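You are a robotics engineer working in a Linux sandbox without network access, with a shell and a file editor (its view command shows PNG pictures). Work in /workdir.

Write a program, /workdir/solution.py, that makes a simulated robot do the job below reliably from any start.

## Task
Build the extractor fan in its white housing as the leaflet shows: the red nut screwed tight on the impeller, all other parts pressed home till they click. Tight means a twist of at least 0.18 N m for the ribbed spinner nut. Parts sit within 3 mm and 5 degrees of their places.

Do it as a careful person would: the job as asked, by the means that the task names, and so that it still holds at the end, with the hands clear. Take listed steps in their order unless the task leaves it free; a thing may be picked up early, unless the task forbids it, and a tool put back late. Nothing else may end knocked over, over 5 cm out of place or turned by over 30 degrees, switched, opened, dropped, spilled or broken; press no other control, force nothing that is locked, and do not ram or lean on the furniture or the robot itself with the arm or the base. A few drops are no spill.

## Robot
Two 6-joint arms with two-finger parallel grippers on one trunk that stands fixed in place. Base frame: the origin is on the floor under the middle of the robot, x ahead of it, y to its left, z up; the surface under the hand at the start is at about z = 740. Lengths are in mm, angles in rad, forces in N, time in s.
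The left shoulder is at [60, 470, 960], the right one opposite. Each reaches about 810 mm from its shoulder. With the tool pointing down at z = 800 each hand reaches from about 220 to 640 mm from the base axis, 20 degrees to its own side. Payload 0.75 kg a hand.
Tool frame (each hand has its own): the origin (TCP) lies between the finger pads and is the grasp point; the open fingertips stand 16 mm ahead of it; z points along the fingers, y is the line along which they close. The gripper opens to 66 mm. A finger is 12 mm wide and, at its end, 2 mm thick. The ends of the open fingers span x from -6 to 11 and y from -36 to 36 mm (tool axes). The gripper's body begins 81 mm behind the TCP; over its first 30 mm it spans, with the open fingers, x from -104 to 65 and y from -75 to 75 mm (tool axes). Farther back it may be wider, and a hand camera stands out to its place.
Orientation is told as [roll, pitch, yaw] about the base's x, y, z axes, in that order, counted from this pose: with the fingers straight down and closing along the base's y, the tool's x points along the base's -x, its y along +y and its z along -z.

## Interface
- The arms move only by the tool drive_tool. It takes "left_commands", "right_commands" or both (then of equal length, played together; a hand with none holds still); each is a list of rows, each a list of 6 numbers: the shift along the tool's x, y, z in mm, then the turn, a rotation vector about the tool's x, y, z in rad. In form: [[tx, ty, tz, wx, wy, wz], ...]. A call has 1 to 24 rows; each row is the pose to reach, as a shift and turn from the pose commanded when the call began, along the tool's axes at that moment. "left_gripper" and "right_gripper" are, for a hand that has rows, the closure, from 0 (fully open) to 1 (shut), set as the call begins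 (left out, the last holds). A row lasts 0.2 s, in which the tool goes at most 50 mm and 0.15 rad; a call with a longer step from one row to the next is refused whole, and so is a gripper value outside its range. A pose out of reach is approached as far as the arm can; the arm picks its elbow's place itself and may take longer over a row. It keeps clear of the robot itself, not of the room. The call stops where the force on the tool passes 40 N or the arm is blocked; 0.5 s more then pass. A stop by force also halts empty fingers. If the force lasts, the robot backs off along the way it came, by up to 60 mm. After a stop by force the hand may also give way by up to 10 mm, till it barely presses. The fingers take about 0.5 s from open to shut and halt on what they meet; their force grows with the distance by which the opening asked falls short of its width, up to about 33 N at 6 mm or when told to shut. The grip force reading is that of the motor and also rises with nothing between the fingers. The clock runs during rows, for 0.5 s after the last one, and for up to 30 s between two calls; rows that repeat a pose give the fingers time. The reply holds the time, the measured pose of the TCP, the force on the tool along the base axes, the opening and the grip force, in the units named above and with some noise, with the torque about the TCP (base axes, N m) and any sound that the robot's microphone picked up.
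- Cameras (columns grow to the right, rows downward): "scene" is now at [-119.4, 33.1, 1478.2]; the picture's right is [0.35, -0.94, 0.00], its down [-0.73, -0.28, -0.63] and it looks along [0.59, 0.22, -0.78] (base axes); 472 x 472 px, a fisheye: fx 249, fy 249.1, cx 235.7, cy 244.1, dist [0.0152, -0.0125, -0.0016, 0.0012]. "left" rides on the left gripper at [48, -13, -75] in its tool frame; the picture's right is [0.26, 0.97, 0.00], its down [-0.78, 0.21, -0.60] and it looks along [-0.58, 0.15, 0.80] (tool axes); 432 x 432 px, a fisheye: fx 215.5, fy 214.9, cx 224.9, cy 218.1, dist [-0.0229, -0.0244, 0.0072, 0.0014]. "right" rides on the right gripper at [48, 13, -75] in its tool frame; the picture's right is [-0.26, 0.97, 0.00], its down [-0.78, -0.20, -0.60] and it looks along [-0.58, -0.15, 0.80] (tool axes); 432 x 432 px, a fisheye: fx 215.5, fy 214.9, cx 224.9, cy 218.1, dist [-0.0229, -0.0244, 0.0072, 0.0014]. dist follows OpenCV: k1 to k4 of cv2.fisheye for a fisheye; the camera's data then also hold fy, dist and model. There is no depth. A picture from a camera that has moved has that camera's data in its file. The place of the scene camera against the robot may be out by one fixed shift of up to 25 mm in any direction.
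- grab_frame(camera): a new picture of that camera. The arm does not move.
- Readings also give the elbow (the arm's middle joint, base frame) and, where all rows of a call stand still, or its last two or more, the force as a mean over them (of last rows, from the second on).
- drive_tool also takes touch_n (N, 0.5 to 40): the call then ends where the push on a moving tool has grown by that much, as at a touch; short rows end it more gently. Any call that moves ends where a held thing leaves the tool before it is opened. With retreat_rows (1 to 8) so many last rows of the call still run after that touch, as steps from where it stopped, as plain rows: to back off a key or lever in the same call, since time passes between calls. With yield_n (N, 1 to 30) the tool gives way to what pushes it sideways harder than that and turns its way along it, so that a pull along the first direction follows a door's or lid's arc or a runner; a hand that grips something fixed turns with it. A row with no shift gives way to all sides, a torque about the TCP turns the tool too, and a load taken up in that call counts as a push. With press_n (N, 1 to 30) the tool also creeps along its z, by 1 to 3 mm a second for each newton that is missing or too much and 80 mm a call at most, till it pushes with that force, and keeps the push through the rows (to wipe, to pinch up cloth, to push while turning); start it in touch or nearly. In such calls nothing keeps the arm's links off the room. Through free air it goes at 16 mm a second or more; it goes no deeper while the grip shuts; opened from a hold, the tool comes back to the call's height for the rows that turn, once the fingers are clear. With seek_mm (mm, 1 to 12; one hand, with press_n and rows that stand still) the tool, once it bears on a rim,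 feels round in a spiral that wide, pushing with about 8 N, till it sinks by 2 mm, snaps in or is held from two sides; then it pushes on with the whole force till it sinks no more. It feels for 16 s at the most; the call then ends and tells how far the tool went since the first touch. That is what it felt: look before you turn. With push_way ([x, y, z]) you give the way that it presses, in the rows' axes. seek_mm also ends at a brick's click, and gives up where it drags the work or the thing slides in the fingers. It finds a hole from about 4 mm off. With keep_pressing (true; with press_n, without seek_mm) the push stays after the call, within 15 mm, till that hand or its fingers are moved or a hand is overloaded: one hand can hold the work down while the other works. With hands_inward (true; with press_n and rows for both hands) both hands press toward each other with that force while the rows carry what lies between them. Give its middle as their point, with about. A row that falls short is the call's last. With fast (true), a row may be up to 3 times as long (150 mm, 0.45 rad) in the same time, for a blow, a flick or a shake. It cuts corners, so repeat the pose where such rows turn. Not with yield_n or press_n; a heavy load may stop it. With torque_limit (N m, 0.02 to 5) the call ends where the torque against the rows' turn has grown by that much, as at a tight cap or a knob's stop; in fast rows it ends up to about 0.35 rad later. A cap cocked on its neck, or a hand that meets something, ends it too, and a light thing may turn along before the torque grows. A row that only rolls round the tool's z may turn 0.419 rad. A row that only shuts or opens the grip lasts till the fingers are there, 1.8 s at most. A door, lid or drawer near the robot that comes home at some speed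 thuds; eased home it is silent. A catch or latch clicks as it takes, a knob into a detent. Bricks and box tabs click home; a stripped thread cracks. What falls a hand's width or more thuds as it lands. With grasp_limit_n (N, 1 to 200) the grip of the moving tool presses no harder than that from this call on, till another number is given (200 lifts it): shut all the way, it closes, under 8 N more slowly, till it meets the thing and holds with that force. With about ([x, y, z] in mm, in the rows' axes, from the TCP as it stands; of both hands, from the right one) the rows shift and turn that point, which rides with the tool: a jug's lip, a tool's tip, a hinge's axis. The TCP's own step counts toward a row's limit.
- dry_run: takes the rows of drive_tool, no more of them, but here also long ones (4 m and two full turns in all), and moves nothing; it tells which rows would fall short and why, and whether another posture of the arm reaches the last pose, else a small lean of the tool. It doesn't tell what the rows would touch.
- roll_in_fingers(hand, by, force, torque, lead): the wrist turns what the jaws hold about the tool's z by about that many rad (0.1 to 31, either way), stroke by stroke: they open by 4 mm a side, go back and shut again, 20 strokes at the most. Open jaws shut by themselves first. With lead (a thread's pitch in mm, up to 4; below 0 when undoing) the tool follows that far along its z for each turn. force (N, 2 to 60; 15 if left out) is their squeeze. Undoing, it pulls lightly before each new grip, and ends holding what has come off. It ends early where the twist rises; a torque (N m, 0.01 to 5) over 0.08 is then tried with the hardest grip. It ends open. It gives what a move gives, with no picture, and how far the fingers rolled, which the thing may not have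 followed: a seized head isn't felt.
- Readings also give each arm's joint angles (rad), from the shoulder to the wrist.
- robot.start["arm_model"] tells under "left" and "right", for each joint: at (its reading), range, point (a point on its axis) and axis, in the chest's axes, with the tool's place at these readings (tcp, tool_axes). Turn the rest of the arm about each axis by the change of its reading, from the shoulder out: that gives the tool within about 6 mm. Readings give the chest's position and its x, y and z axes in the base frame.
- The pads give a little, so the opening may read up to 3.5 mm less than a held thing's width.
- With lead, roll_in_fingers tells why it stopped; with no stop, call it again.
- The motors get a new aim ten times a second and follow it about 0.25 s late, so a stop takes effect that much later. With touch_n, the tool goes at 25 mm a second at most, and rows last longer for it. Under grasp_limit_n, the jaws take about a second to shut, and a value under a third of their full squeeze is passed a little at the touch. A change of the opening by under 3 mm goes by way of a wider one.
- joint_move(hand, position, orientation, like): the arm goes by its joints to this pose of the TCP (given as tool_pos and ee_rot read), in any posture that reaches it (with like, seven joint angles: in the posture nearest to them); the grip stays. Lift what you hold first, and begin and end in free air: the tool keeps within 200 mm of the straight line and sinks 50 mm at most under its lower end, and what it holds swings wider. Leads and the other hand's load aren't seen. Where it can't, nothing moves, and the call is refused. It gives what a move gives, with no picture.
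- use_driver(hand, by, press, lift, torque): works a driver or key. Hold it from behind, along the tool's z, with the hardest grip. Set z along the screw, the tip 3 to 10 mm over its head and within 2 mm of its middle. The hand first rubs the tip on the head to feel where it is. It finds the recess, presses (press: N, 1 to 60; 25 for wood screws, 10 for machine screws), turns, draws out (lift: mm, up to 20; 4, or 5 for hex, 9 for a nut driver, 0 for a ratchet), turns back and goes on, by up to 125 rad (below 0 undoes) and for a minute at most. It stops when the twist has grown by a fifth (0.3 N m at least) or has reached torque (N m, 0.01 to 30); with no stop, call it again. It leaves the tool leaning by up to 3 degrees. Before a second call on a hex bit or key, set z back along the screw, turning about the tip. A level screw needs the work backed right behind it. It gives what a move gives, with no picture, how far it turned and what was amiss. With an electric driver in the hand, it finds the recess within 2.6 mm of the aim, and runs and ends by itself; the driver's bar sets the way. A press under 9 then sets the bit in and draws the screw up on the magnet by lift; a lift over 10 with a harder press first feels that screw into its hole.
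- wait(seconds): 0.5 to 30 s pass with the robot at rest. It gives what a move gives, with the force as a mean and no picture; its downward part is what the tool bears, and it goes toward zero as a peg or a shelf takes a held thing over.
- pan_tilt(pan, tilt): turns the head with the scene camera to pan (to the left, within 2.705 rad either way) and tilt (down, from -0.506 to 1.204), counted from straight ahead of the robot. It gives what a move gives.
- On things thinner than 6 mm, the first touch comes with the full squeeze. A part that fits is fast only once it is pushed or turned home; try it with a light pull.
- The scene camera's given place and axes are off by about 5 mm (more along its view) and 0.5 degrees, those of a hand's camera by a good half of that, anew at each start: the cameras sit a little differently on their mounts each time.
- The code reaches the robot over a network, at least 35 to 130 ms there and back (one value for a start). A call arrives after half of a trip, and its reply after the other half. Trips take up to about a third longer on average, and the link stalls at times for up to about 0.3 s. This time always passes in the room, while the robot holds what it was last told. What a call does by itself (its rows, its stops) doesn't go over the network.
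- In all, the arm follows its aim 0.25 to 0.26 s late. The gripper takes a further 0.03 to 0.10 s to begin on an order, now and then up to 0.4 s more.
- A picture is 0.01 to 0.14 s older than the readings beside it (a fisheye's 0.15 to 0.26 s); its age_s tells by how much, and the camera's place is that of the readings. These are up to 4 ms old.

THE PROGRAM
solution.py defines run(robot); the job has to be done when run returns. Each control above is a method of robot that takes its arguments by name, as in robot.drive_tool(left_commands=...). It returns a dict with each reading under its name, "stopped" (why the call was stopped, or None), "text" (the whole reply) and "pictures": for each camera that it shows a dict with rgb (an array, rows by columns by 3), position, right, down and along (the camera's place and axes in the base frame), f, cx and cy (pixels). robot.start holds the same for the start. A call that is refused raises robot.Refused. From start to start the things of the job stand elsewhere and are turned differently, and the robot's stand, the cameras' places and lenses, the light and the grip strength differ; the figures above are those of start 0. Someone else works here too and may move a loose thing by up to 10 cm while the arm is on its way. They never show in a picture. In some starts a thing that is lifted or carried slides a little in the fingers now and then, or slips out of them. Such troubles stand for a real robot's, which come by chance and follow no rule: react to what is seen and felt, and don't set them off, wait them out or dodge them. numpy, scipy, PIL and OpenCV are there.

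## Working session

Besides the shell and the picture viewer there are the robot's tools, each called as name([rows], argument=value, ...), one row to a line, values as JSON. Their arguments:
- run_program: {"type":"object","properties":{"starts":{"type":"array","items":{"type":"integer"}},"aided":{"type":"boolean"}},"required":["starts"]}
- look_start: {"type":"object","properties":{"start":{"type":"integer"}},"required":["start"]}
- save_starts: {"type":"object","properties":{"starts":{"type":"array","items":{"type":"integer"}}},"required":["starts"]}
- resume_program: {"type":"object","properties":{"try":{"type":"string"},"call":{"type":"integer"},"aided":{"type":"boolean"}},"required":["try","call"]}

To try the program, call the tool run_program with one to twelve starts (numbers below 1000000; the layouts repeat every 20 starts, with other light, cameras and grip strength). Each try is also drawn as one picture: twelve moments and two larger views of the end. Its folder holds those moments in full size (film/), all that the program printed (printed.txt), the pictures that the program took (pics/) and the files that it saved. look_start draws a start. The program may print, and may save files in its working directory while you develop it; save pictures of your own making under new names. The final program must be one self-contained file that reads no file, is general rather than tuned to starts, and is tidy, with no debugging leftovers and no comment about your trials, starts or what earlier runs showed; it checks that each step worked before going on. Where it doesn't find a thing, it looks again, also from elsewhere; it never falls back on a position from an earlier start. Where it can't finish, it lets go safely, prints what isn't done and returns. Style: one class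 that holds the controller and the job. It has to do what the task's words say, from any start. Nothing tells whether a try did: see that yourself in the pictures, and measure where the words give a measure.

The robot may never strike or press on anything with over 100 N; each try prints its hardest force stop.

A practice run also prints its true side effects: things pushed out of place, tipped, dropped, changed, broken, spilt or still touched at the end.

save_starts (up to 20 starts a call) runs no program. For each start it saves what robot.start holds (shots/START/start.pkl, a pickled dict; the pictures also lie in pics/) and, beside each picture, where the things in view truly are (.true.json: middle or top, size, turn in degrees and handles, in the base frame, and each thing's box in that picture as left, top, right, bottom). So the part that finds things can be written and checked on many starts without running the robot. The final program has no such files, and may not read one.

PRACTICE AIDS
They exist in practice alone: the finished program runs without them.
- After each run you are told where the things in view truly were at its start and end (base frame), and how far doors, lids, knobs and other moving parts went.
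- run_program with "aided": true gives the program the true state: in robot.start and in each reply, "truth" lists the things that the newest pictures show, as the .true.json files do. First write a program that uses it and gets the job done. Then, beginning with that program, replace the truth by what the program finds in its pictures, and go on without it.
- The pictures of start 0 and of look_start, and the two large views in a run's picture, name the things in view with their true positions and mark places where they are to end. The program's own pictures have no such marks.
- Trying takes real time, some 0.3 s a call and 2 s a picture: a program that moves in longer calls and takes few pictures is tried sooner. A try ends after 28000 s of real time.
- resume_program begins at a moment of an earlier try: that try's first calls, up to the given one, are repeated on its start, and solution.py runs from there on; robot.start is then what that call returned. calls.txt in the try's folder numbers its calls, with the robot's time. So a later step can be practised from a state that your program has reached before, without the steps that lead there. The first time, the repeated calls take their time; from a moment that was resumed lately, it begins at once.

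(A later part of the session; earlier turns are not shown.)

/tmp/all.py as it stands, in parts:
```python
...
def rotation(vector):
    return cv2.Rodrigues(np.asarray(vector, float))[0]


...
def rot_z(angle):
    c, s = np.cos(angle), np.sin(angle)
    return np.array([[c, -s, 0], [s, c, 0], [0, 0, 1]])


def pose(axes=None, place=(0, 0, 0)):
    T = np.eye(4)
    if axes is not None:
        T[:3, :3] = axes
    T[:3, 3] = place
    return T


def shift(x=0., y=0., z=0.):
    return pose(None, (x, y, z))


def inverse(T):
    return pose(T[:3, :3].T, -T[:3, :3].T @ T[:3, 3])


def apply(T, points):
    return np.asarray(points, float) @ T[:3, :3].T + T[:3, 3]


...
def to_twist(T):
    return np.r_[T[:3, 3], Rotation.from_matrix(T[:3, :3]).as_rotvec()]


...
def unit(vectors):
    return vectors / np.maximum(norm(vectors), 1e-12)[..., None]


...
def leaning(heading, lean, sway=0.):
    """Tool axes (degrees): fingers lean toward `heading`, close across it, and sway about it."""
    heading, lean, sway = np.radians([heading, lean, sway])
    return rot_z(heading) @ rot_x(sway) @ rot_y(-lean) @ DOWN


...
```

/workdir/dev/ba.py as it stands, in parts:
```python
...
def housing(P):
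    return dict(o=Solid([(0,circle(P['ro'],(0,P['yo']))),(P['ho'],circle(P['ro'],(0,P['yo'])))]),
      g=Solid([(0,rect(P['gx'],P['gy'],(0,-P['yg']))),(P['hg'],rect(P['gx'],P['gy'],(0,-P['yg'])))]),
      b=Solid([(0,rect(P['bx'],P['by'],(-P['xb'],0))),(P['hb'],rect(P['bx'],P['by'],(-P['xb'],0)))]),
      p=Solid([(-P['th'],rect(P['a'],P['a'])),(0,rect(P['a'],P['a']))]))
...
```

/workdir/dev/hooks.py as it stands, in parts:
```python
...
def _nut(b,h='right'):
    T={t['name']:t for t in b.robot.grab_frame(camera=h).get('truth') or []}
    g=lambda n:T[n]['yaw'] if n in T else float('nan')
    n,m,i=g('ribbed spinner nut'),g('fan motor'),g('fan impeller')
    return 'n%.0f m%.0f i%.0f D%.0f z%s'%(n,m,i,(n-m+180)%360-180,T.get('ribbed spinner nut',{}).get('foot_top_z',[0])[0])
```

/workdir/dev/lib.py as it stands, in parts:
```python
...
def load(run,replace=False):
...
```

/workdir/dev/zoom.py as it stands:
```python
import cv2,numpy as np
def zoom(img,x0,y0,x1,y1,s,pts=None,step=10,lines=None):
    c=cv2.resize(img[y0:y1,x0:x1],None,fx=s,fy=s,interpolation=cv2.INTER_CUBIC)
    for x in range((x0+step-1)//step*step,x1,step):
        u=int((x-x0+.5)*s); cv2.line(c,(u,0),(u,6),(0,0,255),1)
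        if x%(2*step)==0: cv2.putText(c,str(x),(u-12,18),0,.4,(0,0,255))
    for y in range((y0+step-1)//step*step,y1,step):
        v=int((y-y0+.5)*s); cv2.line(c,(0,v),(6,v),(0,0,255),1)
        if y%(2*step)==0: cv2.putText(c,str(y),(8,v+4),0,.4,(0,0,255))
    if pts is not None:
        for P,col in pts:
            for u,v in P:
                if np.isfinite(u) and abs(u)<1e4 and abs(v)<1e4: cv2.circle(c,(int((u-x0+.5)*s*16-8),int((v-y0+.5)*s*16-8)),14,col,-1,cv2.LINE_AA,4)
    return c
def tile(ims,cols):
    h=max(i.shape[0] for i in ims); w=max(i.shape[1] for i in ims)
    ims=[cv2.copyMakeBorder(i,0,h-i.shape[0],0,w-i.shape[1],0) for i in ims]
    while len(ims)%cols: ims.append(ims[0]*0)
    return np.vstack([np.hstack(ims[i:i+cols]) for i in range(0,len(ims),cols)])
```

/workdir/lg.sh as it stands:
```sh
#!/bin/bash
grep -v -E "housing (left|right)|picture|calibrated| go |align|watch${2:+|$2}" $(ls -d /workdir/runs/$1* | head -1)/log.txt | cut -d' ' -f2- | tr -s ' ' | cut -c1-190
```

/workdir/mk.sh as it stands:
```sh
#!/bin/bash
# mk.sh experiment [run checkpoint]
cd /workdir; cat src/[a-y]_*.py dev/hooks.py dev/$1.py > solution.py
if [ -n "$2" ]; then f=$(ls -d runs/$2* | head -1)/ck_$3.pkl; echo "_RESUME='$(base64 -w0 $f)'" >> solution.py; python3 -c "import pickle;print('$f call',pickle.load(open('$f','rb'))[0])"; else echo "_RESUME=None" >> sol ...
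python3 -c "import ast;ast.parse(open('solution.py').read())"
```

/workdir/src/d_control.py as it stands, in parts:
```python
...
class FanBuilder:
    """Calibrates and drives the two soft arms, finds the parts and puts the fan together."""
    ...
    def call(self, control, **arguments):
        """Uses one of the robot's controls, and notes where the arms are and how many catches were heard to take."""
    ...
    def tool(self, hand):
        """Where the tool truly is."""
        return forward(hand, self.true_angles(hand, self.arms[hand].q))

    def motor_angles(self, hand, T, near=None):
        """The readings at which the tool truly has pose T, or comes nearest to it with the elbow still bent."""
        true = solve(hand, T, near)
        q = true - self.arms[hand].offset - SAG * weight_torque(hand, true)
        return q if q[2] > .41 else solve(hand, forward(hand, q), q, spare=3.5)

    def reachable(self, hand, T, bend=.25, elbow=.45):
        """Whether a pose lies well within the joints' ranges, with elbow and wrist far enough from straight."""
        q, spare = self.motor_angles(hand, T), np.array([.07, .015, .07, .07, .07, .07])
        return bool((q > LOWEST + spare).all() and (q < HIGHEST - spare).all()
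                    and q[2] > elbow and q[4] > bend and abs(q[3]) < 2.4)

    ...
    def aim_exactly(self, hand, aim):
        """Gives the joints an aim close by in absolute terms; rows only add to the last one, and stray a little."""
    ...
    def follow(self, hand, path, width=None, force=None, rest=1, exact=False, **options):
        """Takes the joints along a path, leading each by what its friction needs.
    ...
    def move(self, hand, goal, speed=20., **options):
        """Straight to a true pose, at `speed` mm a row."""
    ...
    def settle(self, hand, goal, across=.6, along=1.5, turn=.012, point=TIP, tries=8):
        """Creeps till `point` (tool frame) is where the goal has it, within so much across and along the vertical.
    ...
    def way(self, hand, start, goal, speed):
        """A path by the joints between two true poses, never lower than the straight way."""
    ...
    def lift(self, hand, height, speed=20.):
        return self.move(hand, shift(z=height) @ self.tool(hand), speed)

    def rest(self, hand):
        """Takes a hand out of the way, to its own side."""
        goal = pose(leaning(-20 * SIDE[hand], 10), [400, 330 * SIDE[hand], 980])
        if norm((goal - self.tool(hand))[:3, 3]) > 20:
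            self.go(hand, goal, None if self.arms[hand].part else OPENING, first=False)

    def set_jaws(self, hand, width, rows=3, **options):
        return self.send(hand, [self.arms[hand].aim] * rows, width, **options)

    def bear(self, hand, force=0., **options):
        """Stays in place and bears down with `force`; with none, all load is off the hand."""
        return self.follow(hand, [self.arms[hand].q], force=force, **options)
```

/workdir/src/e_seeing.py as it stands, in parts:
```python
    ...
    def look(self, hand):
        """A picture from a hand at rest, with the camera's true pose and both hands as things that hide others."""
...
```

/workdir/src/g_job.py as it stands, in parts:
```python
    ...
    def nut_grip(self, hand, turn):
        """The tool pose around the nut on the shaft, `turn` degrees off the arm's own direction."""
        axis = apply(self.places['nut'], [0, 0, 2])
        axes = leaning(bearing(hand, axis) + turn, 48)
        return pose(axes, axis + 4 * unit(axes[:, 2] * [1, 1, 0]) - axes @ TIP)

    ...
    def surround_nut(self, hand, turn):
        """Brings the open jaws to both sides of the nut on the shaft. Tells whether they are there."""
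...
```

```bash
cd /workdir && cat src/h_slats.py src/i_build.py; ./lg.sh 056 truth
```

```text
    # ------------------------------------------------------------ the slats

    def least_sway(self, hand, slat, held, elbow):
        """By how many degrees a held slat has to tip about its length for the hand to reach this place; or None."""
        for sway in sorted(range(-20, 21, 2), key=abs):
            tool = tipped(slat, sway, 0, 10) @ inverse(held)
            if all(self.reachable(hand, shift(z=z) @ tool, elbow=elbow) for z in (0, 25)):
                return sway

    def slat_seat(self, hand):
        """The held slat's pose in its slots, tipped as far as the arm's reach demands."""
        arm = self.arms[hand]
        seat = self.housing @ shift(*JOBS[arm.part].seat)
        sway = self.least_sway(hand, tipped(seat, 0, DIP), arm.held, .53)
        return tipped(seat, 20 if sway is None else sway, 0)

    def plan_slat(self, hand, name):
        """The grip on the next slat in the stand that needs the least tipping and stretching; or None."""
        job, options = JOBS[name], []
        notch, seat = self.places['stand'] @ shift(NOTCHES[self.stock[0]], 0, 10), self.housing @ shift(*job.seat)
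        for lean, along, start in product(job.leans, (0, 15, 30, 49), turns(2, 2 * np.pi)):
            axes = leaning(-90, lean)
            held = inverse(pose(axes, job.corner + [0, along, 0] - axes @ TIP))
            sways = [self.least_sway(hand, notch @ start, held, .45), self.least_sway(hand, seat, held, .55)]
            goal = tipped(notch @ start, sways[0] or 0, 0, 14) @ inverse(held)
            if None not in sways and self.room(goal, 22, self.obstacles(['stand'])) > 12:
                turn = abs(wrap(heading_of(goal) + 90, 360))
                stretch = max(.92 - self.motor_angles(hand, tipped(seat, sways[1], 0) @ inverse(held))[2], 0)
                options.append((abs(sways[0]) + abs(sways[1]) + 25 * stretch + along / 12 + abs(lean - 48) / 20 + turn / 90,
                                Record(goal=goal, held=held, square=not sways[0])))
        return min(options, key=lambda option: option[0])[1] if options else None

    def fetch_slat(self, name):
        """Draws the next slat out of the stand."""
        hand = JOBS[name].hand
        arm = self.arms[hand]
        for _ in range(6):
            if arm.part:
                return
            grip = 'stand' in self.places and self.plan_slat(hand, name)
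            if not grip:
                self.locate('stand')
            elif self.close_in(hand, 'stand', grip.goal, 22, (80, 30, 6, 0)) is not None:
                self.bear(hand, rest=0)
                self.set_jaws(hand, 0 if grip.square else 3.5, 4, grasp_limit_n=200)
                self.note('gripped', name, arm.width, to_twist(grip.held) * [1, 1, 1, 57, 57, 57], grip.square)
                self.lift(hand, 30, 8)
                self.set_jaws(hand, 0, 2)
                if 2 < arm.width < 6:
                    self.stock = self.stock[1:]
                    arm.part, arm.gripped, arm.held = name, arm.width, grip.held
                else:
                    self.set_jaws(hand, 22)
        raise Setback(f'the {name} could not be picked up')

    def slat_ends(self, name, seat, cameras):
        """How high a slat's left and right ends stand over their places, or None if it isn't seen at its slots."""
        guesses = [shift(y=(left - right) / 8, z=(left + right) / 2) @ tipped(seat, 0, (left - right) / 2.1)
                   for left, right in product((2, 6, 10, 14), repeat=2)]
        found = self.measure(name, guesses[0], cameras, [.6, 1.5, 2, .04, .003, .003], guesses[1:])
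        return None if found is None else apply(inverse(seat) @ found, [[0, 60, 0], [0, -60, 0]])[:, 2]

    def insert_slat(self, hand):
        """Dips the held slat's far end into its slot, and slides it on till the near end drops in too."""
        name = self.arms[hand].part
        job = JOBS[name]
        for out in (0, 0, 1.3, -1.3):
            self.present(hand, self.slat_seat(hand))
            seat = self.slat_seat(hand)
            aim = shift(x=out) @ seat
            dipped = tipped(aim, 0, DIP)
            self.approach(hand, self.swung(hand, dipped, 2.5), job.rim + 6)
            self.lower(hand, self.swung(hand, dipped, 2.5), 5, 2.5, step=2.5)
            self.sweep(hand, dipped, 2.5, 5, pull=12)
            for limit in (job.limit, job.limit + 3):
                self.lower(hand, aim, 4 if limit == job.limit else 1, limit, 2.5)
                self.bear(hand, 2.5)
                ends, offset = self.slat_ends(name, seat, [OTHER[hand]]), self.offset(hand, seat)
                self.note('ends', ends, offset[:3], np.degrees(self.arms[hand].q[2]))
                highest = offset[2] + 5 if ends is None else ends.max()
                if highest < job.rim - 3 and abs(offset[0]) < 4:
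                    return
                if highest > job.rim - .5:
                    break
            self.lift(hand, 22, 5)
        raise Setback(f'the {name} did not go into its slots')

    def fit_slat(self, name):
        """Takes a slat from the stand to its slots, and sees to it that both of its ends are down in them."""
        job = JOBS[name]
        seat = self.housing @ shift(*job.seat)
        if name in self.places:
            self.rest(job.hand)
            self.watch(OTHER[job.hand], seat[:3, 3], [])
        else:
            self.fetch_slat(name)
            self.insert_slat(job.hand)
            self.release(job.hand)
        ends = self.slat_ends(name, seat, HANDS)
        self.note('ends', ends)
        if ends is None:
            raise Setback(f'the {name} is not in its slots')
        self.places[name] = seat
        if ends.max() > job.rim - 3:
            self.press(name, 4., drag=9 * np.sign(ends[1] - ends[0]))
            raise Setback(f'the {name} caught on the rim of a slot')

    # ------------------------------------------------------------ the job

    def fit_part(self, name):
        """Puts one part in and makes it fast, going on from wherever an earlier attempt left off."""
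        hand = JOBS[name].hand
        if name not in self.seated:
            if name in SLATS:
                self.fit_slat(name)
            else:
                seat = self.fetch(name)
                self.present(hand, seat)
                if name == 'nut':
                    self.start_nut(hand, seat)
                else:
                    self.insert(hand, seat)
                    self.release(hand)
                    self.places[name] = self.housing @ shift(*JOBS[name].seat)
            self.seated.append(name)
            self.note('checkpoint', name.split()[0] + 'in')
        if name == 'nut':
            self.tighten_nut(hand)
        elif name in ('capacitor', 'timer', 'switch') + SLATS:
            self.press(name, 10. if name in SLATS else FIRMLY)
        self.press_home(name)

    def fit_all(self):
        """Fits the parts in the leaflet's order, each with a few attempts."""
        for name in JOBS:
            self.setbacks = 0
            while name not in self.done:
                try:
                    self.fit_part(name)
                    self.done.append(name)
                    self.note('RESULT', name, self.catches)
                    self.note('checkpoint', name.split()[0])
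                except (Setback, self.robot.Refused) as reason:
                    self.note('Setback', reason)
                    self.setbacks += 1
                    if self.setbacks > 4:
                        raise
                    print(f'Trying again: {reason}.')

    def withdraw(self):
        """Sets down whatever is still held and takes both hands clear of the work."""
        for hand, arm in self.arms.items():
            with suppress(Setback, self.robot.Refused):
                if arm.part:
                    self.put_down(hand)
            with suppress(Setback, self.robot.Refused):
                self.rest(hand)

    def build(self):
        try:
            self.learn_arms()
            self.survey('right', ('cover', 'nut', 'capacitor', 'timer', 'switch'))
            self.rest('right')
            self.survey('left', ('stand', 'impeller', 'motor'))
            self.note('checkpoint', 'survey')
            self.fit_all()
            print('The fan is built.')
        except (Setback, self.robot.Refused) as reason:
            print(f'Stopped: {reason}. Not done:', ', '.join(name for name in JOBS if name not in self.done))
        self.withdraw()
c522 settled right 3 [ 0.67 0.62 1.56 -0.54 -0.82 0.3 ]
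c523 before n-138 m-117 i-104 D-21 z814.0
 c526 !! heard: pop
c527 lifted n-138 m-117 i-104 D-21 z930.0
c535 motor {'name': 'fan motor', 'centre': [403.0, -87.0, 894.0], 'size': [42.0, 42.0, 72.0], 'yaw': -106.0, 'tilt': 1, 'foot_top_z': [858.0, 931.0]} [398.64 -90.56 870.56]
 c536 !! BUMP right [ 6.7 -6.5 0. ]
c544 settled left 8 [17.67 9.02 5.23 -0.47 -2.06 9.05]
 c545 !! BUMP right [-6. 4.3 -0.7]
 c545 !! heard: thud, thud | stopped in row 1 (right hand): the held thing left the tool; the commanded pose is now the measured one
c545 left 0.00
c550 nut {'name': 'ribbed spinner nut', 'centre': [319.0, -75.0, 794.0], 'size': [26.0, 26.0, 16.0], 'yaw': 175.0, 'tilt': 59, 'foot_top_z': [779.0, 809.0]} nnan m177 i-123 Dnan z0
 c551 !! BUMP left [ -2.5 1.4 -13.6]
 c552 !! BUMP left [ -4.9 1.7 -19.2]
 c553 !! BUMP left [ 4.6 4. -3.9]
c555 fit 0.44 [-2.51 2.83 -0.23]
 c556 !! BUMP left [ 4.2 4.2 -5.7]
 c556 !! stopped in row 12 (right hand): the force on the tool passed its limit at 40 N (the readings are from after the stop) (hand on the other arm); the commanded pose is now the measured
c556 refused it found no way there; nothing moved
 c557 !! BUMP left [-18.5 -1.6 -31.9]
c557 refused it found no way there; nothing moved
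c558 refused it found no way there; nothing moved
 c563 !! stopped (right hand): the force on the tool passed its limit at 42 N (the readings are from after the stop) (hand on the other arm); the commanded pose is now the measured one
c563 settled right 6 [-21.12 -1.87 -32.43 -2.81 4.14 1.06]
 c564 !! BUMP left [-10.1 -5.8 0.5]
c565 right 13.20
c566 checkpoint hold
c568 roll 0 q6 -44.9 M 0.12 ML -0.17 n-124 m-124 i-96 D0 13.20
c570 roll 1 q6 -44.9 M 0.15 ML -0.22 n-124 m-124 i-96 D0 13.20
c572 roll 2 q6 -44.8 M 0.26 ML -0.30 n-124 m-124 i-96 D0 13.20
c574 roll 3 q6 -44.7 M 0.42 ML -0.40 n-124 m-124 i-96 D0 13.20
c576 roll 4 q6 -44.5 M 0.63 ML -0.51 n-124 m-124 i-96 D0 13.20
c578 roll 5 q6 -43.4 M 0.60 ML -0.58 n-124 m-123 i-96 D-1 13.20
 c579 !! BUMP left [ 5.1 3.2 -0.6]
c580 roll 6 q6 -40.1 M 0.06 ML 0.10 n-123 m-123 i-95 D0 0.00
c582 roll 7 q6 -39.2 M 0.07 ML 0.10 n-123 m-123 i-95 D0 0.00
c584 roll 8 q6 -38.1 M 0.02 ML 0.09 n-123 m-123 i-95 D0 0.00
c586 roll 9 q6 -37.1 M 0.07 ML 0.08 n-123 m-123 i-95 D0 0.00
c588 roll 10 q6 -35.9 M 0.04 ML 0.12 n-123 m-123 i-95 D0 0.00
c590 roll 11 q6 -35.2 M 0.07 ML 0.08 n-123 m-123 i-95 D0 0.00
c592 roll 12 q6 -32.8 M -0.01 ML -0.04 n-123 m-123 i-95 D0 0.00
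c594 roll 13 q6 -30.6 M 0.01 ML -0.06 n-123 m-123 i-95 D0 0.00
c596 roll 14 q6 -29.0 M 0.00 ML -0.08 n-123 m-123 i-95 D0 0.00
c598 roll 15 q6 -26.9 M -0.01 ML -0.07 n-123 m-123 i-95 D0 0.00
c600 roll 16 q6 -24.7 M 0.01 ML -0.08 n-123 m-123 i-95 D0 0.00
c602 roll 17 q6 -23.1 M 0.03 ML -0.04 n-123 m-123 i-95 D0 0.00
c604 roll 18 q6 -20.9 M 0.04 ML -0.05 n-123 m-123 i-95 D0 0.00
c606 roll 19 q6 -18.9 M 0.03 ML -0.05 n-123 m-123 i-95 D0 0.00
c608 roll 20 q6 -17.2 M 0.06 ML -0.04 n-123 m-123 i-95 D0 0.00
c610 roll 21 q6 -15.2 M 0.04 ML -0.04 n-123 m-123 i-95 D0 0.00
c612 roll 22 q6 -13.0 M 0.05 ML -0.05 n-123 m-123 i-95 D0 0.00
c614 roll 23 q6 -11.3 M 0.04 ML -0.05 n-123 m-123 i-95 D0 0.00
c616 roll 24 q6 -9.4 M 0.04 ML -0.04 n-123 m-123 i-95 D0 0.00
c618 roll 25 q6 -7.1 M 0.04 ML 0.00 n-123 m-123 i-95 D0 0.00
c620 roll 26 q6 -5.3 M 0.08 ML -0.05 n-123 m-123 i-95 D0 0.00
c622 roll 27 q6 -3.2 M 0.04 ML -0.02 n-123 m-123 i-95 D0 0.00
c624 roll 28 q6 -1.1 M 0.01 ML -0.04 n-123 m-123 i-95 D0 0.00
c626 roll 29 q6 0.8 M 0.02 ML -0.04 n-123 m-123 i-95 D0 0.00
c628 roll 30 q6 2.6 M 0.04 ML -0.03 n-123 m-123 i-95 D0 0.00
c630 roll 31 q6 5.2 M 0.01 ML -0.02 n-123 m-123 i-95 D0 0.00
c632 roll 32 q6 7.0 M 0.04 ML -0.05 n-123 m-123 i-95 D0 0.00
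c634 roll 33 q6 8.8 M 0.00 ML -0.02 n-123 m-123 i-95 D0 0.00
c636 roll 34 q6 10.9 M 0.00 ML -0.02 n-123 m-123 i-95 D0 0.00
c638 roll 35 q6 12.7 M 0.04 ML -0.02 n-123 m-123 i-95 D0 0.00
c640 roll 36 q6 14.6 M 0.07 ML 0.00 n-123 m-123 i-95 D0 0.00
c642 roll 37 q6 17.0 M 0.06 ML -0.07 n-123 m-123 i-95 D0 0.00
c644 roll 38 q6 18.7 M 0.02 ML 0.00 n-123 m-123 i-95 D0 0.00
c646 roll 39 q6 20.7 M 0.08 ML -0.03 n-123 m-123 i-95 D0 0.00
c648 roll 40 q6 23.2 M 0.02 ML -0.02 n-123 m-123 i-95 D0 0.00
c650 roll 41 q6 25.0 M 0.05 ML 0.00 n-123 m-123 i-95 D0 0.00
c652 roll 42 q6 27.0 M 0.04 ML -0.01 n-123 m-123 i-95 D0 0.00
c654 roll 43 q6 28.9 M 0.03 ML -0.04 n-123 m-123 i-95 D0 0.00
c656 roll 44 q6 30.7 M 0.00 ML 0.01 n-123 m-123 i-95 D0 0.00
c658 roll 45 q6 32.8 M 0.05 ML -0.01 n-123 m-123 i-95 D0 0.00
c660 roll 46 q6 35.0 M 0.06 ML -0.02 n-123 m-123 i-95 D0 0.00
c662 roll 47 q6 37.0 M 0.04 ML -0.03 n-123 m-123 i-95 D0 0.00
c664 roll 48 q6 38.7 M 0.03 ML -0.02 n-123 m-123 i-95 D0 0.00
c666 roll 49 q6 41.0 M 0.00 ML -0.02 n-123 m-123 i-95 D0 0.00
c668 roll 50 q6 42.9 M 0.07 ML 0.02 n-123 m-123 i-95 D0 0.00
c670 roll 51 q6 44.6 M 0.03 ML -0.01 n-123 m-123 i-95 D0 0.00
c672 roll 52 q6 46.6 M 0.04 ML -0.03 n-123 m-123 i-95 D0 0.00
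c674 roll 53 q6 49.3 M 0.02 ML -0.03 n-123 m-123 i-95 D0 0.00
c676 roll 54 q6 50.6 M 0.08 ML 0.00 n-123 m-123 i-95 D0 0.00
c678 roll 55 q6 53.0 M 0.02 ML -0.03 n-123 m-123 i-95 D0 0.00
c680 roll 56 q6 54.9 M 0.00 ML -0.03 n-123 m-123 i-95 D0 0.00
c682 roll 57 q6 57.1 M 0.04 ML 0.00 n-123 m-123 i-95 D0 0.00
c684 roll 58 q6 58.8 M 0.05 ML -0.02 n-123 m-123 i-95 D0 0.00
c686 roll 59 q6 61.4 M -0.05 ML 0.02 n-123 m-123 i-95 D0 0.00
```

```bash
cd /workdir && for d in runs/050*; do echo $d; grep -E "stroke True" $d/log.txt | sed -E 's/^[0-9.]+ //' | tr -s ' ' | cut -c1-120; done; cat dev/e21.py; ls runs | tail -30
```

```text
runs/050_start28
c406 stroke True False 23.00 [ 2.74 -0.02 1.01] 1 n-98 m-77 i-69 D-21 z814.0
c413 stroke True True 22.90 [0.18 1.42 1.61] 0 n-99 m-78 i-70 D-21 z814.0
c433 stroke True True 22.80 [1.06 2.83 0.51] 0 n-100 m-78 i-71 D-22 z814.0
runs/050_start31
c419 stroke True False 24.40 [ 2.86 -0.23 1.26] 1 n15 m-99 i-113 D114 z814.0
c426 stroke True False 22.90 [ 1.92 -0.4 0.71] 1 n-54 m-100 i-114 D46 z814.0
c433 stroke True False 22.90 [ 3. -0.56 2.03] 1 n-101 m-102 i-117 D1 z814.0
c440 stroke True True 22.90 [0.42 0.09 0.21] 1 n-110 m-105 i-119 D-5 z814.0
c446 stroke True False 25.20 [ 0.42 1.43 -1.6 ] 1 n-110 m-105 i-120 D-5 z814.0
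c453 stroke True False 23.70 [3.92 0.08 1.08] 1 n-138 m-127 i-143 D-11 z814.0
c460 stroke True True 22.90 [-0.25 0.27 0.27] 0 n-144 m-134 i-150 D-10 z815.0
runs/050_start32
c450 stroke True False 23.00 [2.63 0.63 1.23] 1 n-59 m-74 i-59 D15 z814.0
c457 stroke True False 23.00 [2.88 1.06 2.04] 1 n-96 m-81 i-66 D-15 z814.0
c464 stroke True True 23.00 [-0.03 2.47 3.03] 0 n-101 m-85 i-71 D-16 z814.0
c473 stroke True False 24.00 [3.28 0.35 0.67] 0 n-130 m-109 i-96 D-21 z814.0
c493 stroke True True 23.00 [-0.61 2.69 4.9 ] 0 n-138 m-116 i-103 D-22 z817.0
runs/050_start35
c368 stroke True False 23.20 [ 0.98 0.29 -1.05] 1 n122 m-49 i-166 D171 z815.0
c375 stroke True False 23.00 [3.25 0.89 3.62] 1 n77 m-49 i-157 D126 z815.0
c382 stroke True False 23.00 [2.15 0.63 2.96] 1 n32 m-50 i-154 D82 z814.0
c389 stroke True False 23.00 [3.92 0.76 3.58] 1 n-13 m-52 i-155 D39 z814.0
c396 stroke True False 23.00 [2.38 0.57 2.46] 1 n-59 m-54 i-154 D-5 z814.0
c403 stroke True False 23.00 [3.8 0.9 1.69] 1 n-103 m-54 i-153 D-49 z814.0
c410 stroke True False 24.20 [4.15 1.07 2.62] 1 n-131 m-66 i-166 D-65 z814.0
c417 stroke True True 23.40 [0.73 2.93 2.33] 0 n-135 m-70 i-170 D-65 z814.0
c439 stroke True False 23.40 [ 2.48 0.44 -0.45] 1 n175 m-79 i175 D-106 z814.0
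c446 stroke True False 24.30 [4.25 0.79 1.6 ] 0 n141 m-112 i143 D-107 z814.0
c468 stroke True True 23.40 [1.35 1.47 5.27] 1 n114 m-139 i116 D-107 z814.0
runs/050_start36
c389 stroke True False 22.80 [4.18 0.68 1.14] 1 n-12 m-72 i-61 D60 z814.0
c396 stroke True False 22.80 [4.42 0.47 1.72] 1 n-58 m-73 i-61 D15 z814.0
c403 stroke True False 23.60 [4.24 1.06 1.19] 1 n-90 m-85 i-75 D-5 z814.0
c410 stroke True True 22.80 [-0.19 2.24 1.86] 0 n-91 m-86 i-77 D-5 z814.0
c419 stroke True True 22.80 [0.04 2.35 0.22] 0 n-95 m-89 i-80 D-6 z814.0
runs/050_start38
c384 stroke True False 23.80 [ 0.48 0.38 -0.73] 1 n89 m-32 i-83 D121 z815.0
c391 stroke True False 22.90 [ 1.44 0.67 -1.6 ] 1 n35 m-33 i-142 D68 z814.0
c398 stroke True False 22.90 [ 1.89 0.51 -0.92] 1 n-12 m-34 i-152 D22 z814.0
c405 stroke True False 22.90 [3.04 0.97 1.66] 1 n-57 m-34 i-151 D-23 z814.0
c412 stroke True False 23.10 [1.01 0.55 0.52] 1 n-99 m-45 i-164 D-54 z814.0
c419 stroke True True 22.90 [-0.68 0.48 1.7 ] 1 n-101 m-47 i-166 D-54 z814.0
c428 stroke True True 23.10 [-0.83 -0.02 1.28] 1 n-105 m-49 i-168 D-56 z814.0
def _tw(b):
    r=b.reply
    return 'M%s F%s'%(np.array(r['right_moment']), np.array(r['right_force']).round())
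def tq(b,h,t0,t1,step,force,limit,grip=200,again=0):
    arm=b.arms[h]; b.press_home('nut')
    for k in range(3):
        b.surround_nut(h,t0); b.bear(h,1.,width=0,grasp_limit_n=7.5)
        if abs(apply(b.tool(h),TIP)[2]-b.places['nut'][2,3]-2)<3: break
        b.set_jaws(h,35,1)
    b.set_jaws(h,0,2,grasp_limit_n=grip); b.bear(h,force); w=arm.width; n0=_nut(b); m0=_tw(b)
    start,axis=b.tool(h),b.housing[:3,3]
    b.swing(h,[turned(start,rot_z(np.radians(a)),axis) for a in steps(0,t1-t0,step)],force=force,torque_limit=limit)
    o='t%d..%.0f w%.1f>%.1f z%.1f>%.1f %s %s > %s c%d'%(t0,b.nut_turn(h),w,arm.width,apply(start,TIP)[2]-814,apply(b.tool(h),TIP)[2]-814,b.stop[:17],m0,_tw(b),b.catches)
    b.set_jaws(h,35,1); b.reset_aim(h)
    b.note('tq lim%s'%limit,o,b.catches,n0[-12:-7],'>',_nut(b)[:-7])
def experiment(b):
    h='right'; b.places['nut']=b.housing@shift(0,0,9.); b.catches=1
    for x in HANDS: b.arms[x].aim=b.arms[x].q+slack(x,b.arms[x].q)[0]
    b.reset_aim(h); b.note(_nut(b))
    tq(b,h,30,15,2.5,4.,.1); tq(b,h,15,0,2.5,4.,.1); tq(b,h,0,-15,2.5,4.,.15); tq(b,h,-15,-30,2.5,4.,.15)
    for t0,lim in ((-8,.2),(-8,.2),(-8,.25),(-8,.3),(15,.25),(15,.3),(30,.3),(30,.35)): tq(b,h,t0,t0-26,2.5,4.,lim)
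038_start14
039_start14
040_start14
041_start14
042_start14
043_start14
044_start1
044_start13
044_start3
044_start5
045_start14
046_start14
047_start14
048_start2
048_start4
048_start6
048_start7
049_start6
050_start28
050_start31
050_start32
050_start35
050_start36
050_start38
051_start35
052_start28
053_start28
054_start28
055_start32
056_start32
```

View /workdir/runs/056_start32/film.png

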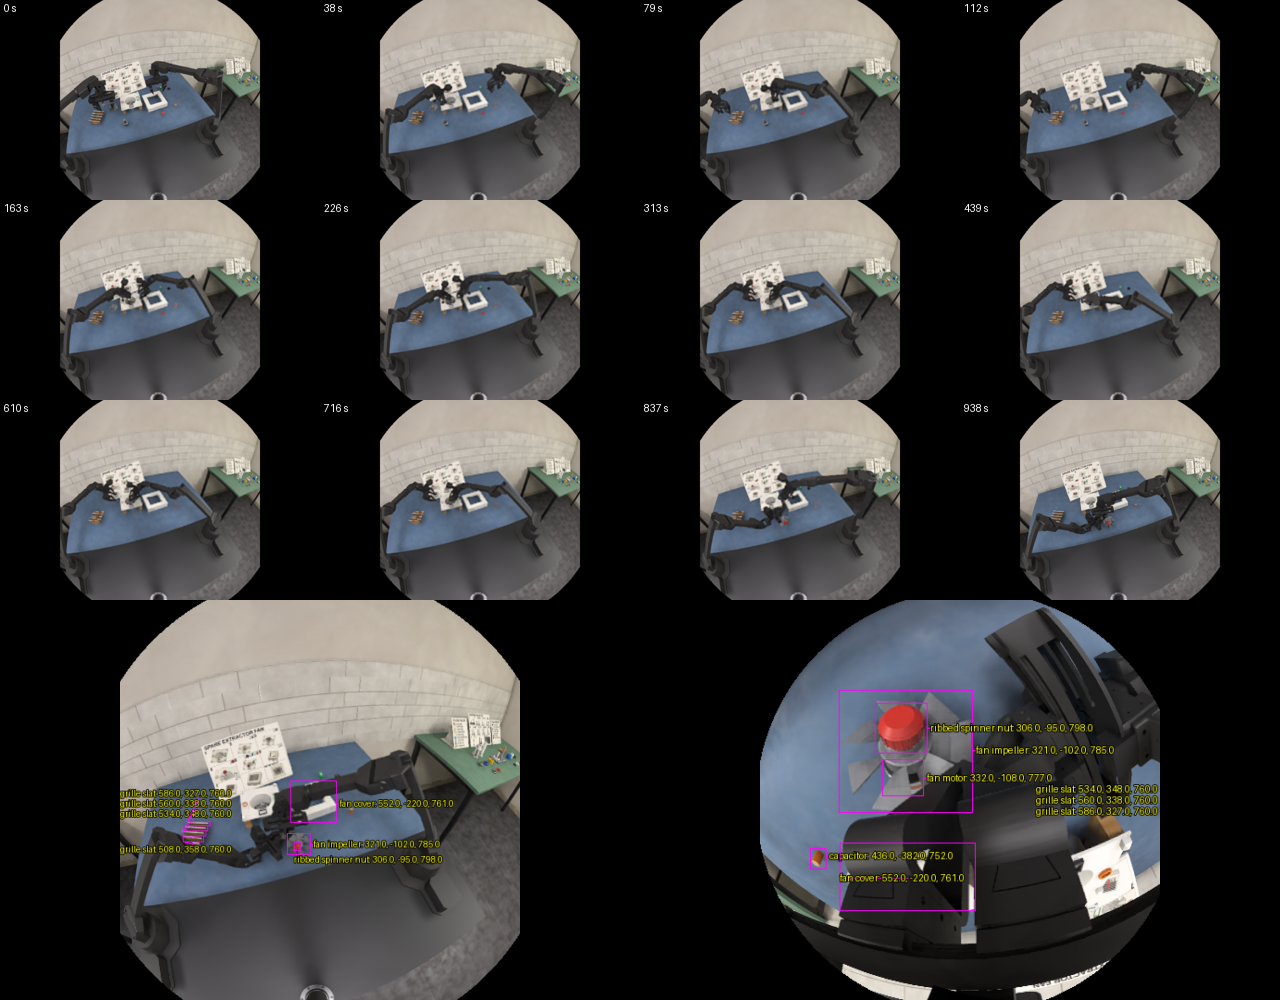

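```bash
cd /workdir && cat dev/lib.py | head -30; cat > dev/t60.py <<'EOF'
import pickle,glob,sys
src=''.join(open(f).read() for f in sorted(glob.glob('/workdir/src/[a-y]_*.py'))); exec(src)
np.set_printoptions(precision=2,suppress=True,linewidth=200)
n,st=pickle.load(open('/workdir/runs/050_start32/ck_nut.pkl','rb'))
b=FanBuilder.__new__(FanBuilder); b.__dict__.update(st)
R,L='right','left'
nut=b.housing@shift(0,0,9); b.places['nut']=nut
held=inverse(b.nut_grip(R,0))@nut
best=[]
for x,y,z,h,l,roll in product((340,380,420),(-40,0,40),(900,950,1000),(-50,-70,-90),(50,60,70,80),range(0,360,20)):
    lt=pose(leaning(h,l),[x,y,z]); rotor=lt@shift(z=52)@pose(rot_z(np.radians(roll))); rt=rotor@inverse(held)
    if b.reachable(L,lt,bend=.5,elbow=.7) and b.reachable(L,lt@shift(z=-60),bend=.5) and b.reachable(R,rt,bend=.6,elbow=.7):
        q=b.motor_angles(R,rt); ql=b.motor_angles(L,lt)
        best.append((abs(q[3])+abs(q[5])*.5+abs(ql[3])*.5,x,y,z,h,l,roll,np.degrees(q),np.degrees(ql)))
best.sort(key=lambda o:o[0]); print(len(best))
for o in best[:12]: print(o)
EOF
python3 dev/t60.py
```

```text
import sys,glob,pickle,os
sys.path.insert(0,'/workdir/dev')
open('/tmp/all.py','w').write(''.join(open(f).read() for f in sorted(glob.glob('/workdir/src/[a-y]_*.py'))));exec(compile(open('/tmp/all.py').read(),'/tmp/all.py','exec'))
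from zoom import tile
np.set_printoptions(precision=2,suppress=True,linewidth=200,legacy='1.25')
def load(run,replace=False):
    d=pickle.load(open(sorted(glob.glob(f'/workdir/runs/{run}*'))[0]+'/dump.pkl','rb'))
    P=[Record(**p) for p in d['pics']]
    for p in P: p.rgb=p.rgb.astype(np.float32)
    b=FanBuilder.__new__(FanBuilder); b.__dict__.update(d['state']); d['b']=b
    if replace:
        for p in P:
            if hasattr(p,'hand'): p.tool=forward(p.hand,b.true_angles(p.hand,p.q)); p.pose=p.tool@b.arms[p.hand].mount
    return P,d
def view(p,centre,half,size=400,up=(0,0,1),marks=(),gain=1.):
    """pinhole crop looking at centre, half-size in mm, upright"""
    eye=p.pose[:3,3]; z=unit(np.asarray(centre,float)-eye); x=unit(np.cross(z,up)); y=np.cross(z,x); dist=norm(np.asarray(centre)-eye)
    u=(np.arange(size)+.5-size/2)/(size/2)*half
    X=np.asarray(centre)+u[None,:,None]*x+u[:,None,None]*y
    uv=project(p,X).astype(np.float32)
    im=cv2.remap(p.rgb,uv[...,0],uv[...,1],cv2.INTER_CUBIC)
    im=np.clip(255*(np.clip(im,0,255)/255)**(1/gain),0,255).astype(np.uint8)[...,::-1].copy()
    for pts,col in marks:
        d=np.asarray(pts)-eye
        if not len(d): continue
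        d=d/(d@z)[:,None]*dist
        for a,b in zip(d@x,d@y):
            if abs(a)<half and abs(b)<half: cv2.circle(im,(int((a/half+1)*size/2*16-8),int((b/half+1)*size/2*16-8)),12,col,-1,cv2.LINE_AA,4)
    cv2.putText(im,'%s%d d%d'%(getattr(p,'hand','s')[0],getattr(p,'index',0),dist),(2,12),0,.45,(0,255,255))
    return im
635
(np.float64(2.3039875224561235), 420, -40, 1000, -70, 50, 320, array([23.04, 38.88, 86.52, 88.33, 79.74, 52.74]), array([-48.  ,  26.13,  78.06, -34.62,  31.7 ,  39.93]))
(np.float64(2.340885123718254), 420, -40, 1000, -70, 50, 340, array([ 24.39,  32.65, 100.96, 102.87,  69.45,  27.89]), array([-48.  ,  26.13,  78.06, -34.62,  31.7 ,  39.93]))
(np.float64(2.3789981158596567), 420, -40, 1000, -70, 50, 300, array([23.18, 48.43, 68.76, 81.69, 93.99, 74.62]), array([-48.  ,  26.13,  78.06, -34.62,  31.7 ,  39.93]))
(np.float64(2.4205746184331804), 420, 0, 1000, -70, 50, 320, array([27.28, 41.67, 81.03, 90.17, 76.34, 55.64]), array([-44.71,  20.45,  87.22, -41.4 ,  30.59,  48.86]))
(np.float64(2.4591913875066203), 420, 0, 1000, -70, 50, 340, array([ 29.05,  35.16,  95.98, 105.36,  65.57,  29.69]), array([-44.71,  20.45,  87.22, -41.4 ,  30.59,  48.86]))
(np.float64(2.4664545385564955), 420, -40, 1000, -70, 50, 0, array([ 27.56,  30.4 , 111.65, 123.88,  66.86,  -0.25]), array([-48.  ,  26.13,  78.06, -34.62,  31.7 ,  39.93]))
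(np.float64(2.507352834556264), 420, 0, 1000, -70, 50, 300, array([27.02, 52.01, 61.6 , 83.61, 91.13, 78.7 ]), array([-44.71,  20.45,  87.22, -41.4 ,  30.59,  48.86]))
(np.float64(2.527890791311534), 420, 40, 1000, -70, 50, 320, array([31.22, 45.12, 74.21, 91.35, 73.03, 59.16]), array([-40.97,  15.38,  95.01, -47.81,  30.84,  57.69]))
(np.float64(2.56579037152177), 420, 40, 1000, -70, 50, 340, array([ 33.32,  38.19,  89.94, 107.11,  61.64,  31.99]), array([-40.97,  15.38,  95.01, -47.81,  30.84,  57.69]))
(np.float64(2.5892101735036217), 420, 0, 1000, -70, 50, 0, array([ 32.53,  32.81, 106.57, 127.53,  62.77,   0.24]), array([-44.71,  20.45,  87.22, -41.4 ,  30.59,  48.86]))
(np.float64(2.612150016662214), 420, -40, 1000, -70, 50, 280, array([ 24.42,  61.53,  46.18,  83.49, 109.22,  97.73]), array([-48.  ,  26.13,  78.06, -34.62,  31.7 ,  39.93]))
(np.float64(2.6182502983614544), 420, -40, 1000, -90, 50, 300, array([23.83, 34.13, 97.15, 94.3 , 75.95, 61.96]), array([-42.79,  32.11,  67.99, -49.46,  50.43,  66.07]))
```

```bash
cd /workdir && cat > dev/e24.py <<'EOF'
def experiment(b):
    R,L='right','left'
    def truth(cam=R):
        T=b.robot.grab_frame(camera=cam)['truth']; T=T['things'] if isinstance(T,dict) else T
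        return {t['name']:t for t in T}
    nut=b.housing@shift(0,0,9); b.places['nut']=nut
    held=inverse(b.nut_grip(R,0))@nut
    b.rest(L); b.surround_nut(R,0); b.note('before',_nut(b)); b.bear(R,1.,width=0,grasp_limit_n=7.5); b.set_jaws(R,0,2,grasp_limit_n=200)
    true=inverse(b.tool(R))@nut
    b.lift(R,130,6); b.note('lifted',_nut(b))
    lt=pose(leaning(-70,58),[420,-40,1000]); rotor=lt@shift(z=52)@pose(rot_z(np.radians(320)))
    b.follow(R,b.way(R,b.tool(R),rotor@inverse(true),15.)); b.settle(R,rotor@inverse(true),2,2,.03)
    b.follow(L,b.way(L,b.tool(L),lt@shift(z=-70),25.),66); b.aim_exactly(L,b.arms[L].aim)
    t=truth(L); t.update(truth()); m,n=np.array(t['fan motor']['centre']),np.array(t['ribbed spinner nut']['centre'])
    axis=unit(n-m); b.note('motor',m,apply(rotor,[0,0,-28]),axis,rotor[:3,2])
    goal=pose(rotation(np.cross(lt[:3,2],axis))@lt[:3,:3],m-26*axis)
    b.move(L,goal@shift(z=-40),10); b.settle(L,goal@shift(z=-40),1.5,1.5,.03)
    b.move(L,goal,6); b.settle(L,goal,1.5,1.5,.03); b.look(L); b.set_jaws(L,0,5,grasp_limit_n=200); b.note('left',b.arms[L].width)
    b.bear(L); b.bear(R)
    b.note('checkpoint','hold')
    arm=b.arms[L]; rel0=inverse(b.tool(L))@b.tool(R)
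    def roll(step,count):
        for k in range(count):
            b.follow if 0 else None
            b.call('drive_tool',left_commands=[[0,0,0,0,0,np.radians(step)]]*2)
            rel=inverse(b.tool(L))@b.tool(R); ang=-np.degrees(to_twist(rel@inverse(rel0))[5])
            z=b.tool(L)[:3,2]
            b.note('roll q6 %.1f rel %.1f ML %.2f MR %.2f w %.1f %.1f'%(np.degrees(arm.q[5]),ang,np.dot(b.reply['left_moment'],z),np.dot(b.reply['right_moment'],z),arm.width,b.arms[R].width))
            if b.cracked and k>3: break
    roll(1.5,12); roll(-2,6); roll(-6,22); roll(5,50)
EOF
./mk.sh e24 050_start32 nut
```

```text
runs/050_start32/ck_nut.pkl call 516
```

resume_program(try="050_start32", call=516, aided=true)

```text
start 32: the program ran to its end; ended at 931 s after 119 calls; force stops 0; side effects: wf motor is still touched; wf nut is still touched; picture: runs/057_start32/film.png
truly, at the start (base frame, mm): fan impeller middle [603.0, 180.0, 753.0], turned -101.0 degrees; fan motor middle [386.0, 78.0, 776.0], turned -100.0 degrees; ribbed spinner nut middle [395.0, -245.0, 748.0], turned -118.0 degrees; capacitor middle [436.0, -382.0, 752.0], turned -112.0 degrees; timer module middle [724.0, -338.0, 752.0], turned -97.0 degrees; switch module middle [684.0, -419.0, 752.0], turned -94.0 degrees; fan cover middle [550.0, -216.0, 761.0], turned -85.0 degrees; grille slat middle [482.0, 368.0, 760.0], turned -111.0 degrees; grille slat middle [508.0, 358.0, 760.0], turned -111.0 degrees; grille slat middle [534.0, 348.0, 760.0], turned -111.0 degrees; grille slat middle [560.0, 338.0, 760.0], turned -111.0 degrees; grille slat middle [586.0, 327.0, 760.0], turned -111.0 degrees; slat stand middle [534.0, 348.0, 748.0], turned -111.0 degrees
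truly, at the end (base frame, mm): fan impeller middle [435.0, -69.0, 992.0], turned -178.0 degrees; fan motor middle [429.0, -57.0, 999.0], turned -178.0 degrees; ribbed spinner nut middle [441.0, -86.0, 982.0], turned -151.0 degrees; capacitor middle [436.0, -382.0, 752.0], turned -112.0 degrees; timer module middle [724.0, -338.0, 752.0], turned -97.0 degrees; fan cover middle [550.0, -216.0, 761.0], turned -85.0 degrees; grille slat middle [482.0, 368.0, 760.0], turned -111.0 degrees; grille slat middle [508.0, 358.0, 760.0], turned -111.0 degrees; grille slat middle [534.0, 348.0, 760.0], turned -111.0 degrees; grille slat middle [560.0, 338.0, 760.0], turned -111.0 degrees; grille slat middle [586.0, 327.0, 760.0], turned -111.0 degrees; leaflet middle [847.0, 26.0, 873.0], turned -78.0 degrees
```

```bash
cd /workdir && ./lg.sh 057 truth | cut -d' ' -f2- | sed 's/roll //' | paste - - 
```

```text
settled right 3 [ 1.04 0.36 1.06 -0.03 -0.71 -0.03]	before n-138 m-117 i-104 D-21 z814.0
c526 !! heard: pop	lifted n-138 m-117 i-104 D-21 z936.0
settled right 1 [ 0.16 -0.43 1.63 0.44 -0.05 -0.04]	motor [430. -55. 985.] [426.96 -59.13 987.28] [ 0.3 -0.83 -0.47] [ 0.29 -0.8 -0.53]
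settled left 1 [ 0.02 -0.5 0.19 -0.25 -0.01 -0.33]	settled left 1 [-0.97 0.11 -0.8 0.01 -0.02 -0.31]
left 41.00	checkpoint hold
q6 81.7 rel 0.9 ML -0.07 MR 0.02 w 41.0 24.5	q6 82.4 rel 1.7 ML -0.20 MR -0.01 w 41.0 24.5
q6 83.3 rel 3.0 ML -0.22 MR 0.04 w 41.0 24.5	q6 86.6 rel 4.8 ML -0.07 MR 0.10 w 41.0 24.5
q6 87.9 rel 6.2 ML -0.22 MR 0.13 w 41.0 24.5	q6 89.3 rel 7.7 ML -0.16 MR 0.08 w 41.0 24.5
q6 90.9 rel 9.3 ML -0.15 MR 0.10 w 41.0 24.5	q6 92.4 rel 10.8 ML -0.23 MR 0.09 w 41.0 24.5
q6 93.5 rel 12.0 ML -0.29 MR 0.17 w 41.0 24.5	q6 95.0 rel 13.5 ML -0.25 MR 0.11 w 41.0 24.5
q6 96.2 rel 14.9 ML -0.21 MR 0.13 w 41.0 24.5	q6 97.4 rel 16.4 ML -0.20 MR 0.12 w 41.0 24.5
q6 97.2 rel 16.3 ML 0.14 MR -0.00 w 41.0 24.5	q6 96.4 rel 15.0 ML 0.20 MR 0.01 w 41.0 24.5
q6 93.5 rel 12.8 ML 0.10 MR -0.05 w 41.0 24.5	q6 91.9 rel 11.1 ML 0.25 MR -0.09 w 41.0 24.5
q6 88.6 rel 8.7 ML 0.06 MR -0.05 w 41.0 24.5	q6 86.8 rel 6.8 ML 0.19 MR -0.08 w 41.0 24.5
q6 82.0 rel 1.1 ML 0.26 MR -0.12 w 41.0 24.5	q6 75.2 rel -5.5 ML 0.16 MR -0.07 w 41.0 24.5
q6 69.7 rel -11.0 ML 0.19 MR -0.18 w 41.0 24.5	q6 63.2 rel -17.6 ML 0.11 MR -0.15 w 41.0 24.5
q6 56.3 rel -23.8 ML 0.06 MR -0.15 w 41.0 24.5	q6 49.9 rel -30.1 ML 0.12 MR 0.04 w 41.0 24.5
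q6 45.1 rel -35.4 ML 0.17 MR -0.03 w 41.0 24.5	q6 39.2 rel -41.6 ML 0.17 MR 0.01 w 41.0 24.5
q6 32.9 rel -48.0 ML 0.12 MR 0.00 w 41.0 24.5	q6 26.0 rel -54.2 ML 0.02 MR -0.05 w 41.0 24.5
q6 20.7 rel -59.8 ML 0.00 MR -0.02 w 41.0 24.5	q6 13.8 rel -66.2 ML 0.01 MR -0.06 w 41.0 24.5
q6 8.1 rel -72.1 ML 0.00 MR -0.06 w 41.0 24.5	q6 2.7 rel -78.0 ML 0.11 MR -0.04 w 41.0 24.5
q6 -4.0 rel -84.3 ML 0.02 MR -0.06 w 41.0 24.5	q6 -10.4 rel -90.3 ML 0.04 MR 0.01 w 41.0 24.5
q6 -15.7 rel -96.0 ML 0.07 MR -0.00 w 41.0 24.5	q6 -21.5 rel -102.0 ML 0.03 MR -0.07 w 41.0 24.2
q6 -28.0 rel -108.0 ML -0.00 MR -0.09 w 41.0 24.2	q6 -32.8 rel -113.9 ML 0.07 MR -0.07 w 41.0 24.2
q6 -38.7 rel -119.5 ML 0.02 MR -0.12 w 41.0 24.2	q6 -45.1 rel -125.9 ML -0.03 MR -0.05 w 41.0 24.2
q6 -40.4 rel -121.6 ML -0.10 MR -0.02 w 41.0 24.2	q6 -35.3 rel -116.4 ML -0.07 MR 0.01 w 41.0 24.2
q6 -30.5 rel -111.4 ML -0.05 MR -0.03 w 41.0 24.2	q6 -25.5 rel -106.4 ML 0.02 MR -0.02 w 41.0 24.2
q6 -20.3 rel -101.1 ML -0.02 MR 0.01 w 41.0 24.2	q6 -15.6 rel -96.5 ML 0.04 MR 0.05 w 41.0 24.2
q6 -10.3 rel -91.2 ML 0.01 MR 0.04 w 41.0 24.2	q6 -5.7 rel -86.9 ML -0.08 MR 0.03 w 41.0 24.2
q6 -0.4 rel -81.4 ML -0.02 MR 0.07 w 41.0 24.2	q6 3.7 rel -76.9 ML -0.12 MR 0.03 w 41.0 24.2
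q6 10.1 rel -71.4 ML 0.00 MR 0.07 w 41.0 24.2	q6 14.2 rel -66.9 ML -0.10 MR 0.00 w 41.0 24.2
q6 19.3 rel -61.8 ML -0.06 MR 0.01 w 41.0 24.2	q6 24.4 rel -56.5 ML 0.05 MR 0.04 w 41.0 24.2
q6 30.2 rel -51.5 ML 0.02 MR 0.05 w 41.0 24.2	q6 34.4 rel -47.0 ML -0.15 MR 0.06 w 41.0 24.2
q6 39.0 rel -41.9 ML -0.08 MR 0.05 w 41.0 24.2	q6 44.2 rel -37.3 ML -0.13 MR 0.15 w 41.0 24.2
q6 48.1 rel -32.4 ML -0.20 MR 0.17 w 41.0 24.2	q6 53.4 rel -27.5 ML -0.10 MR 0.14 w 41.0 24.2
q6 58.1 rel -22.8 ML -0.20 MR 0.15 w 41.0 24.2	q6 64.4 rel -17.4 ML -0.18 MR 0.16 w 41.0 24.2
q6 68.0 rel -12.9 ML -0.26 MR 0.10 w 41.0 24.2	q6 72.8 rel -8.0 ML -0.25 MR 0.23 w 41.0 24.2
q6 78.8 rel -3.0 ML -0.21 MR 0.21 w 41.0 24.2	q6 82.5 rel 1.6 ML -0.32 MR 0.25 w 41.0 24.2
q6 89.1 rel 7.3 ML -0.14 MR 0.23 w 41.0 24.2	q6 93.2 rel 11.9 ML -0.29 MR 0.24 w 41.0 24.2
q6 98.9 rel 17.3 ML -0.12 MR 0.24 w 41.0 24.5	q6 103.4 rel 22.3 ML -0.22 MR 0.13 w 41.0 24.5
q6 110.2 rel 27.7 ML -0.17 MR 0.14 w 41.0 24.2	q6 114.5 rel 33.3 ML -0.02 MR 0.08 w 41.0 23.8
q6 118.7 rel 37.9 ML -0.09 MR 0.18 w 41.0 23.2	q6 123.8 rel 42.7 ML -0.17 MR 0.11 w 41.0 22.8
q6 129.4 rel 47.9 ML -0.15 MR 0.16 w 41.0 22.8	q6 134.1 rel 52.5 ML -0.13 MR 0.17 w 41.0 22.8
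q6 137.9 rel 56.2 ML -0.46 MR 0.35 w 41.0 22.8	q6 143.5 rel 61.1 ML -0.39 MR 0.36 w 41.0 23.0
q6 149.7 rel 66.8 ML -0.29 MR 0.35 w 40.5 23.0	q6 152.6 rel 70.8 ML -0.46 MR 0.38 w 40.0 23.0
q6 158.8 rel 76.7 ML -0.30 MR 0.32 w 40.0 23.0	q6 164.0 rel 82.0 ML -0.28 MR 0.17 w 40.0 22.5
q6 167.9 rel 86.1 ML -0.40 MR 0.24 w 40.0 22.2	q6 173.8 rel 92.1 ML -0.21 MR 0.15 w 40.0 21.5
q6 174.1 rel 97.0 ML -0.33 MR 0.23 w 40.0 21.2	q6 174.1 rel 97.3 ML -0.33 MR 0.21 w 40.0 21.2
q6 174.3 rel 102.0 ML -0.32 MR 0.23 w 40.0 20.5	q6 174.3 rel 102.1 ML -0.32 MR 0.26 w 40.0 20.5
q6 173.5 rel 105.2 ML -0.41 MR 0.32 w 40.0 20.5	q6 175.2 rel 109.2 ML -0.36 MR 0.36 w 40.0 20.2
```

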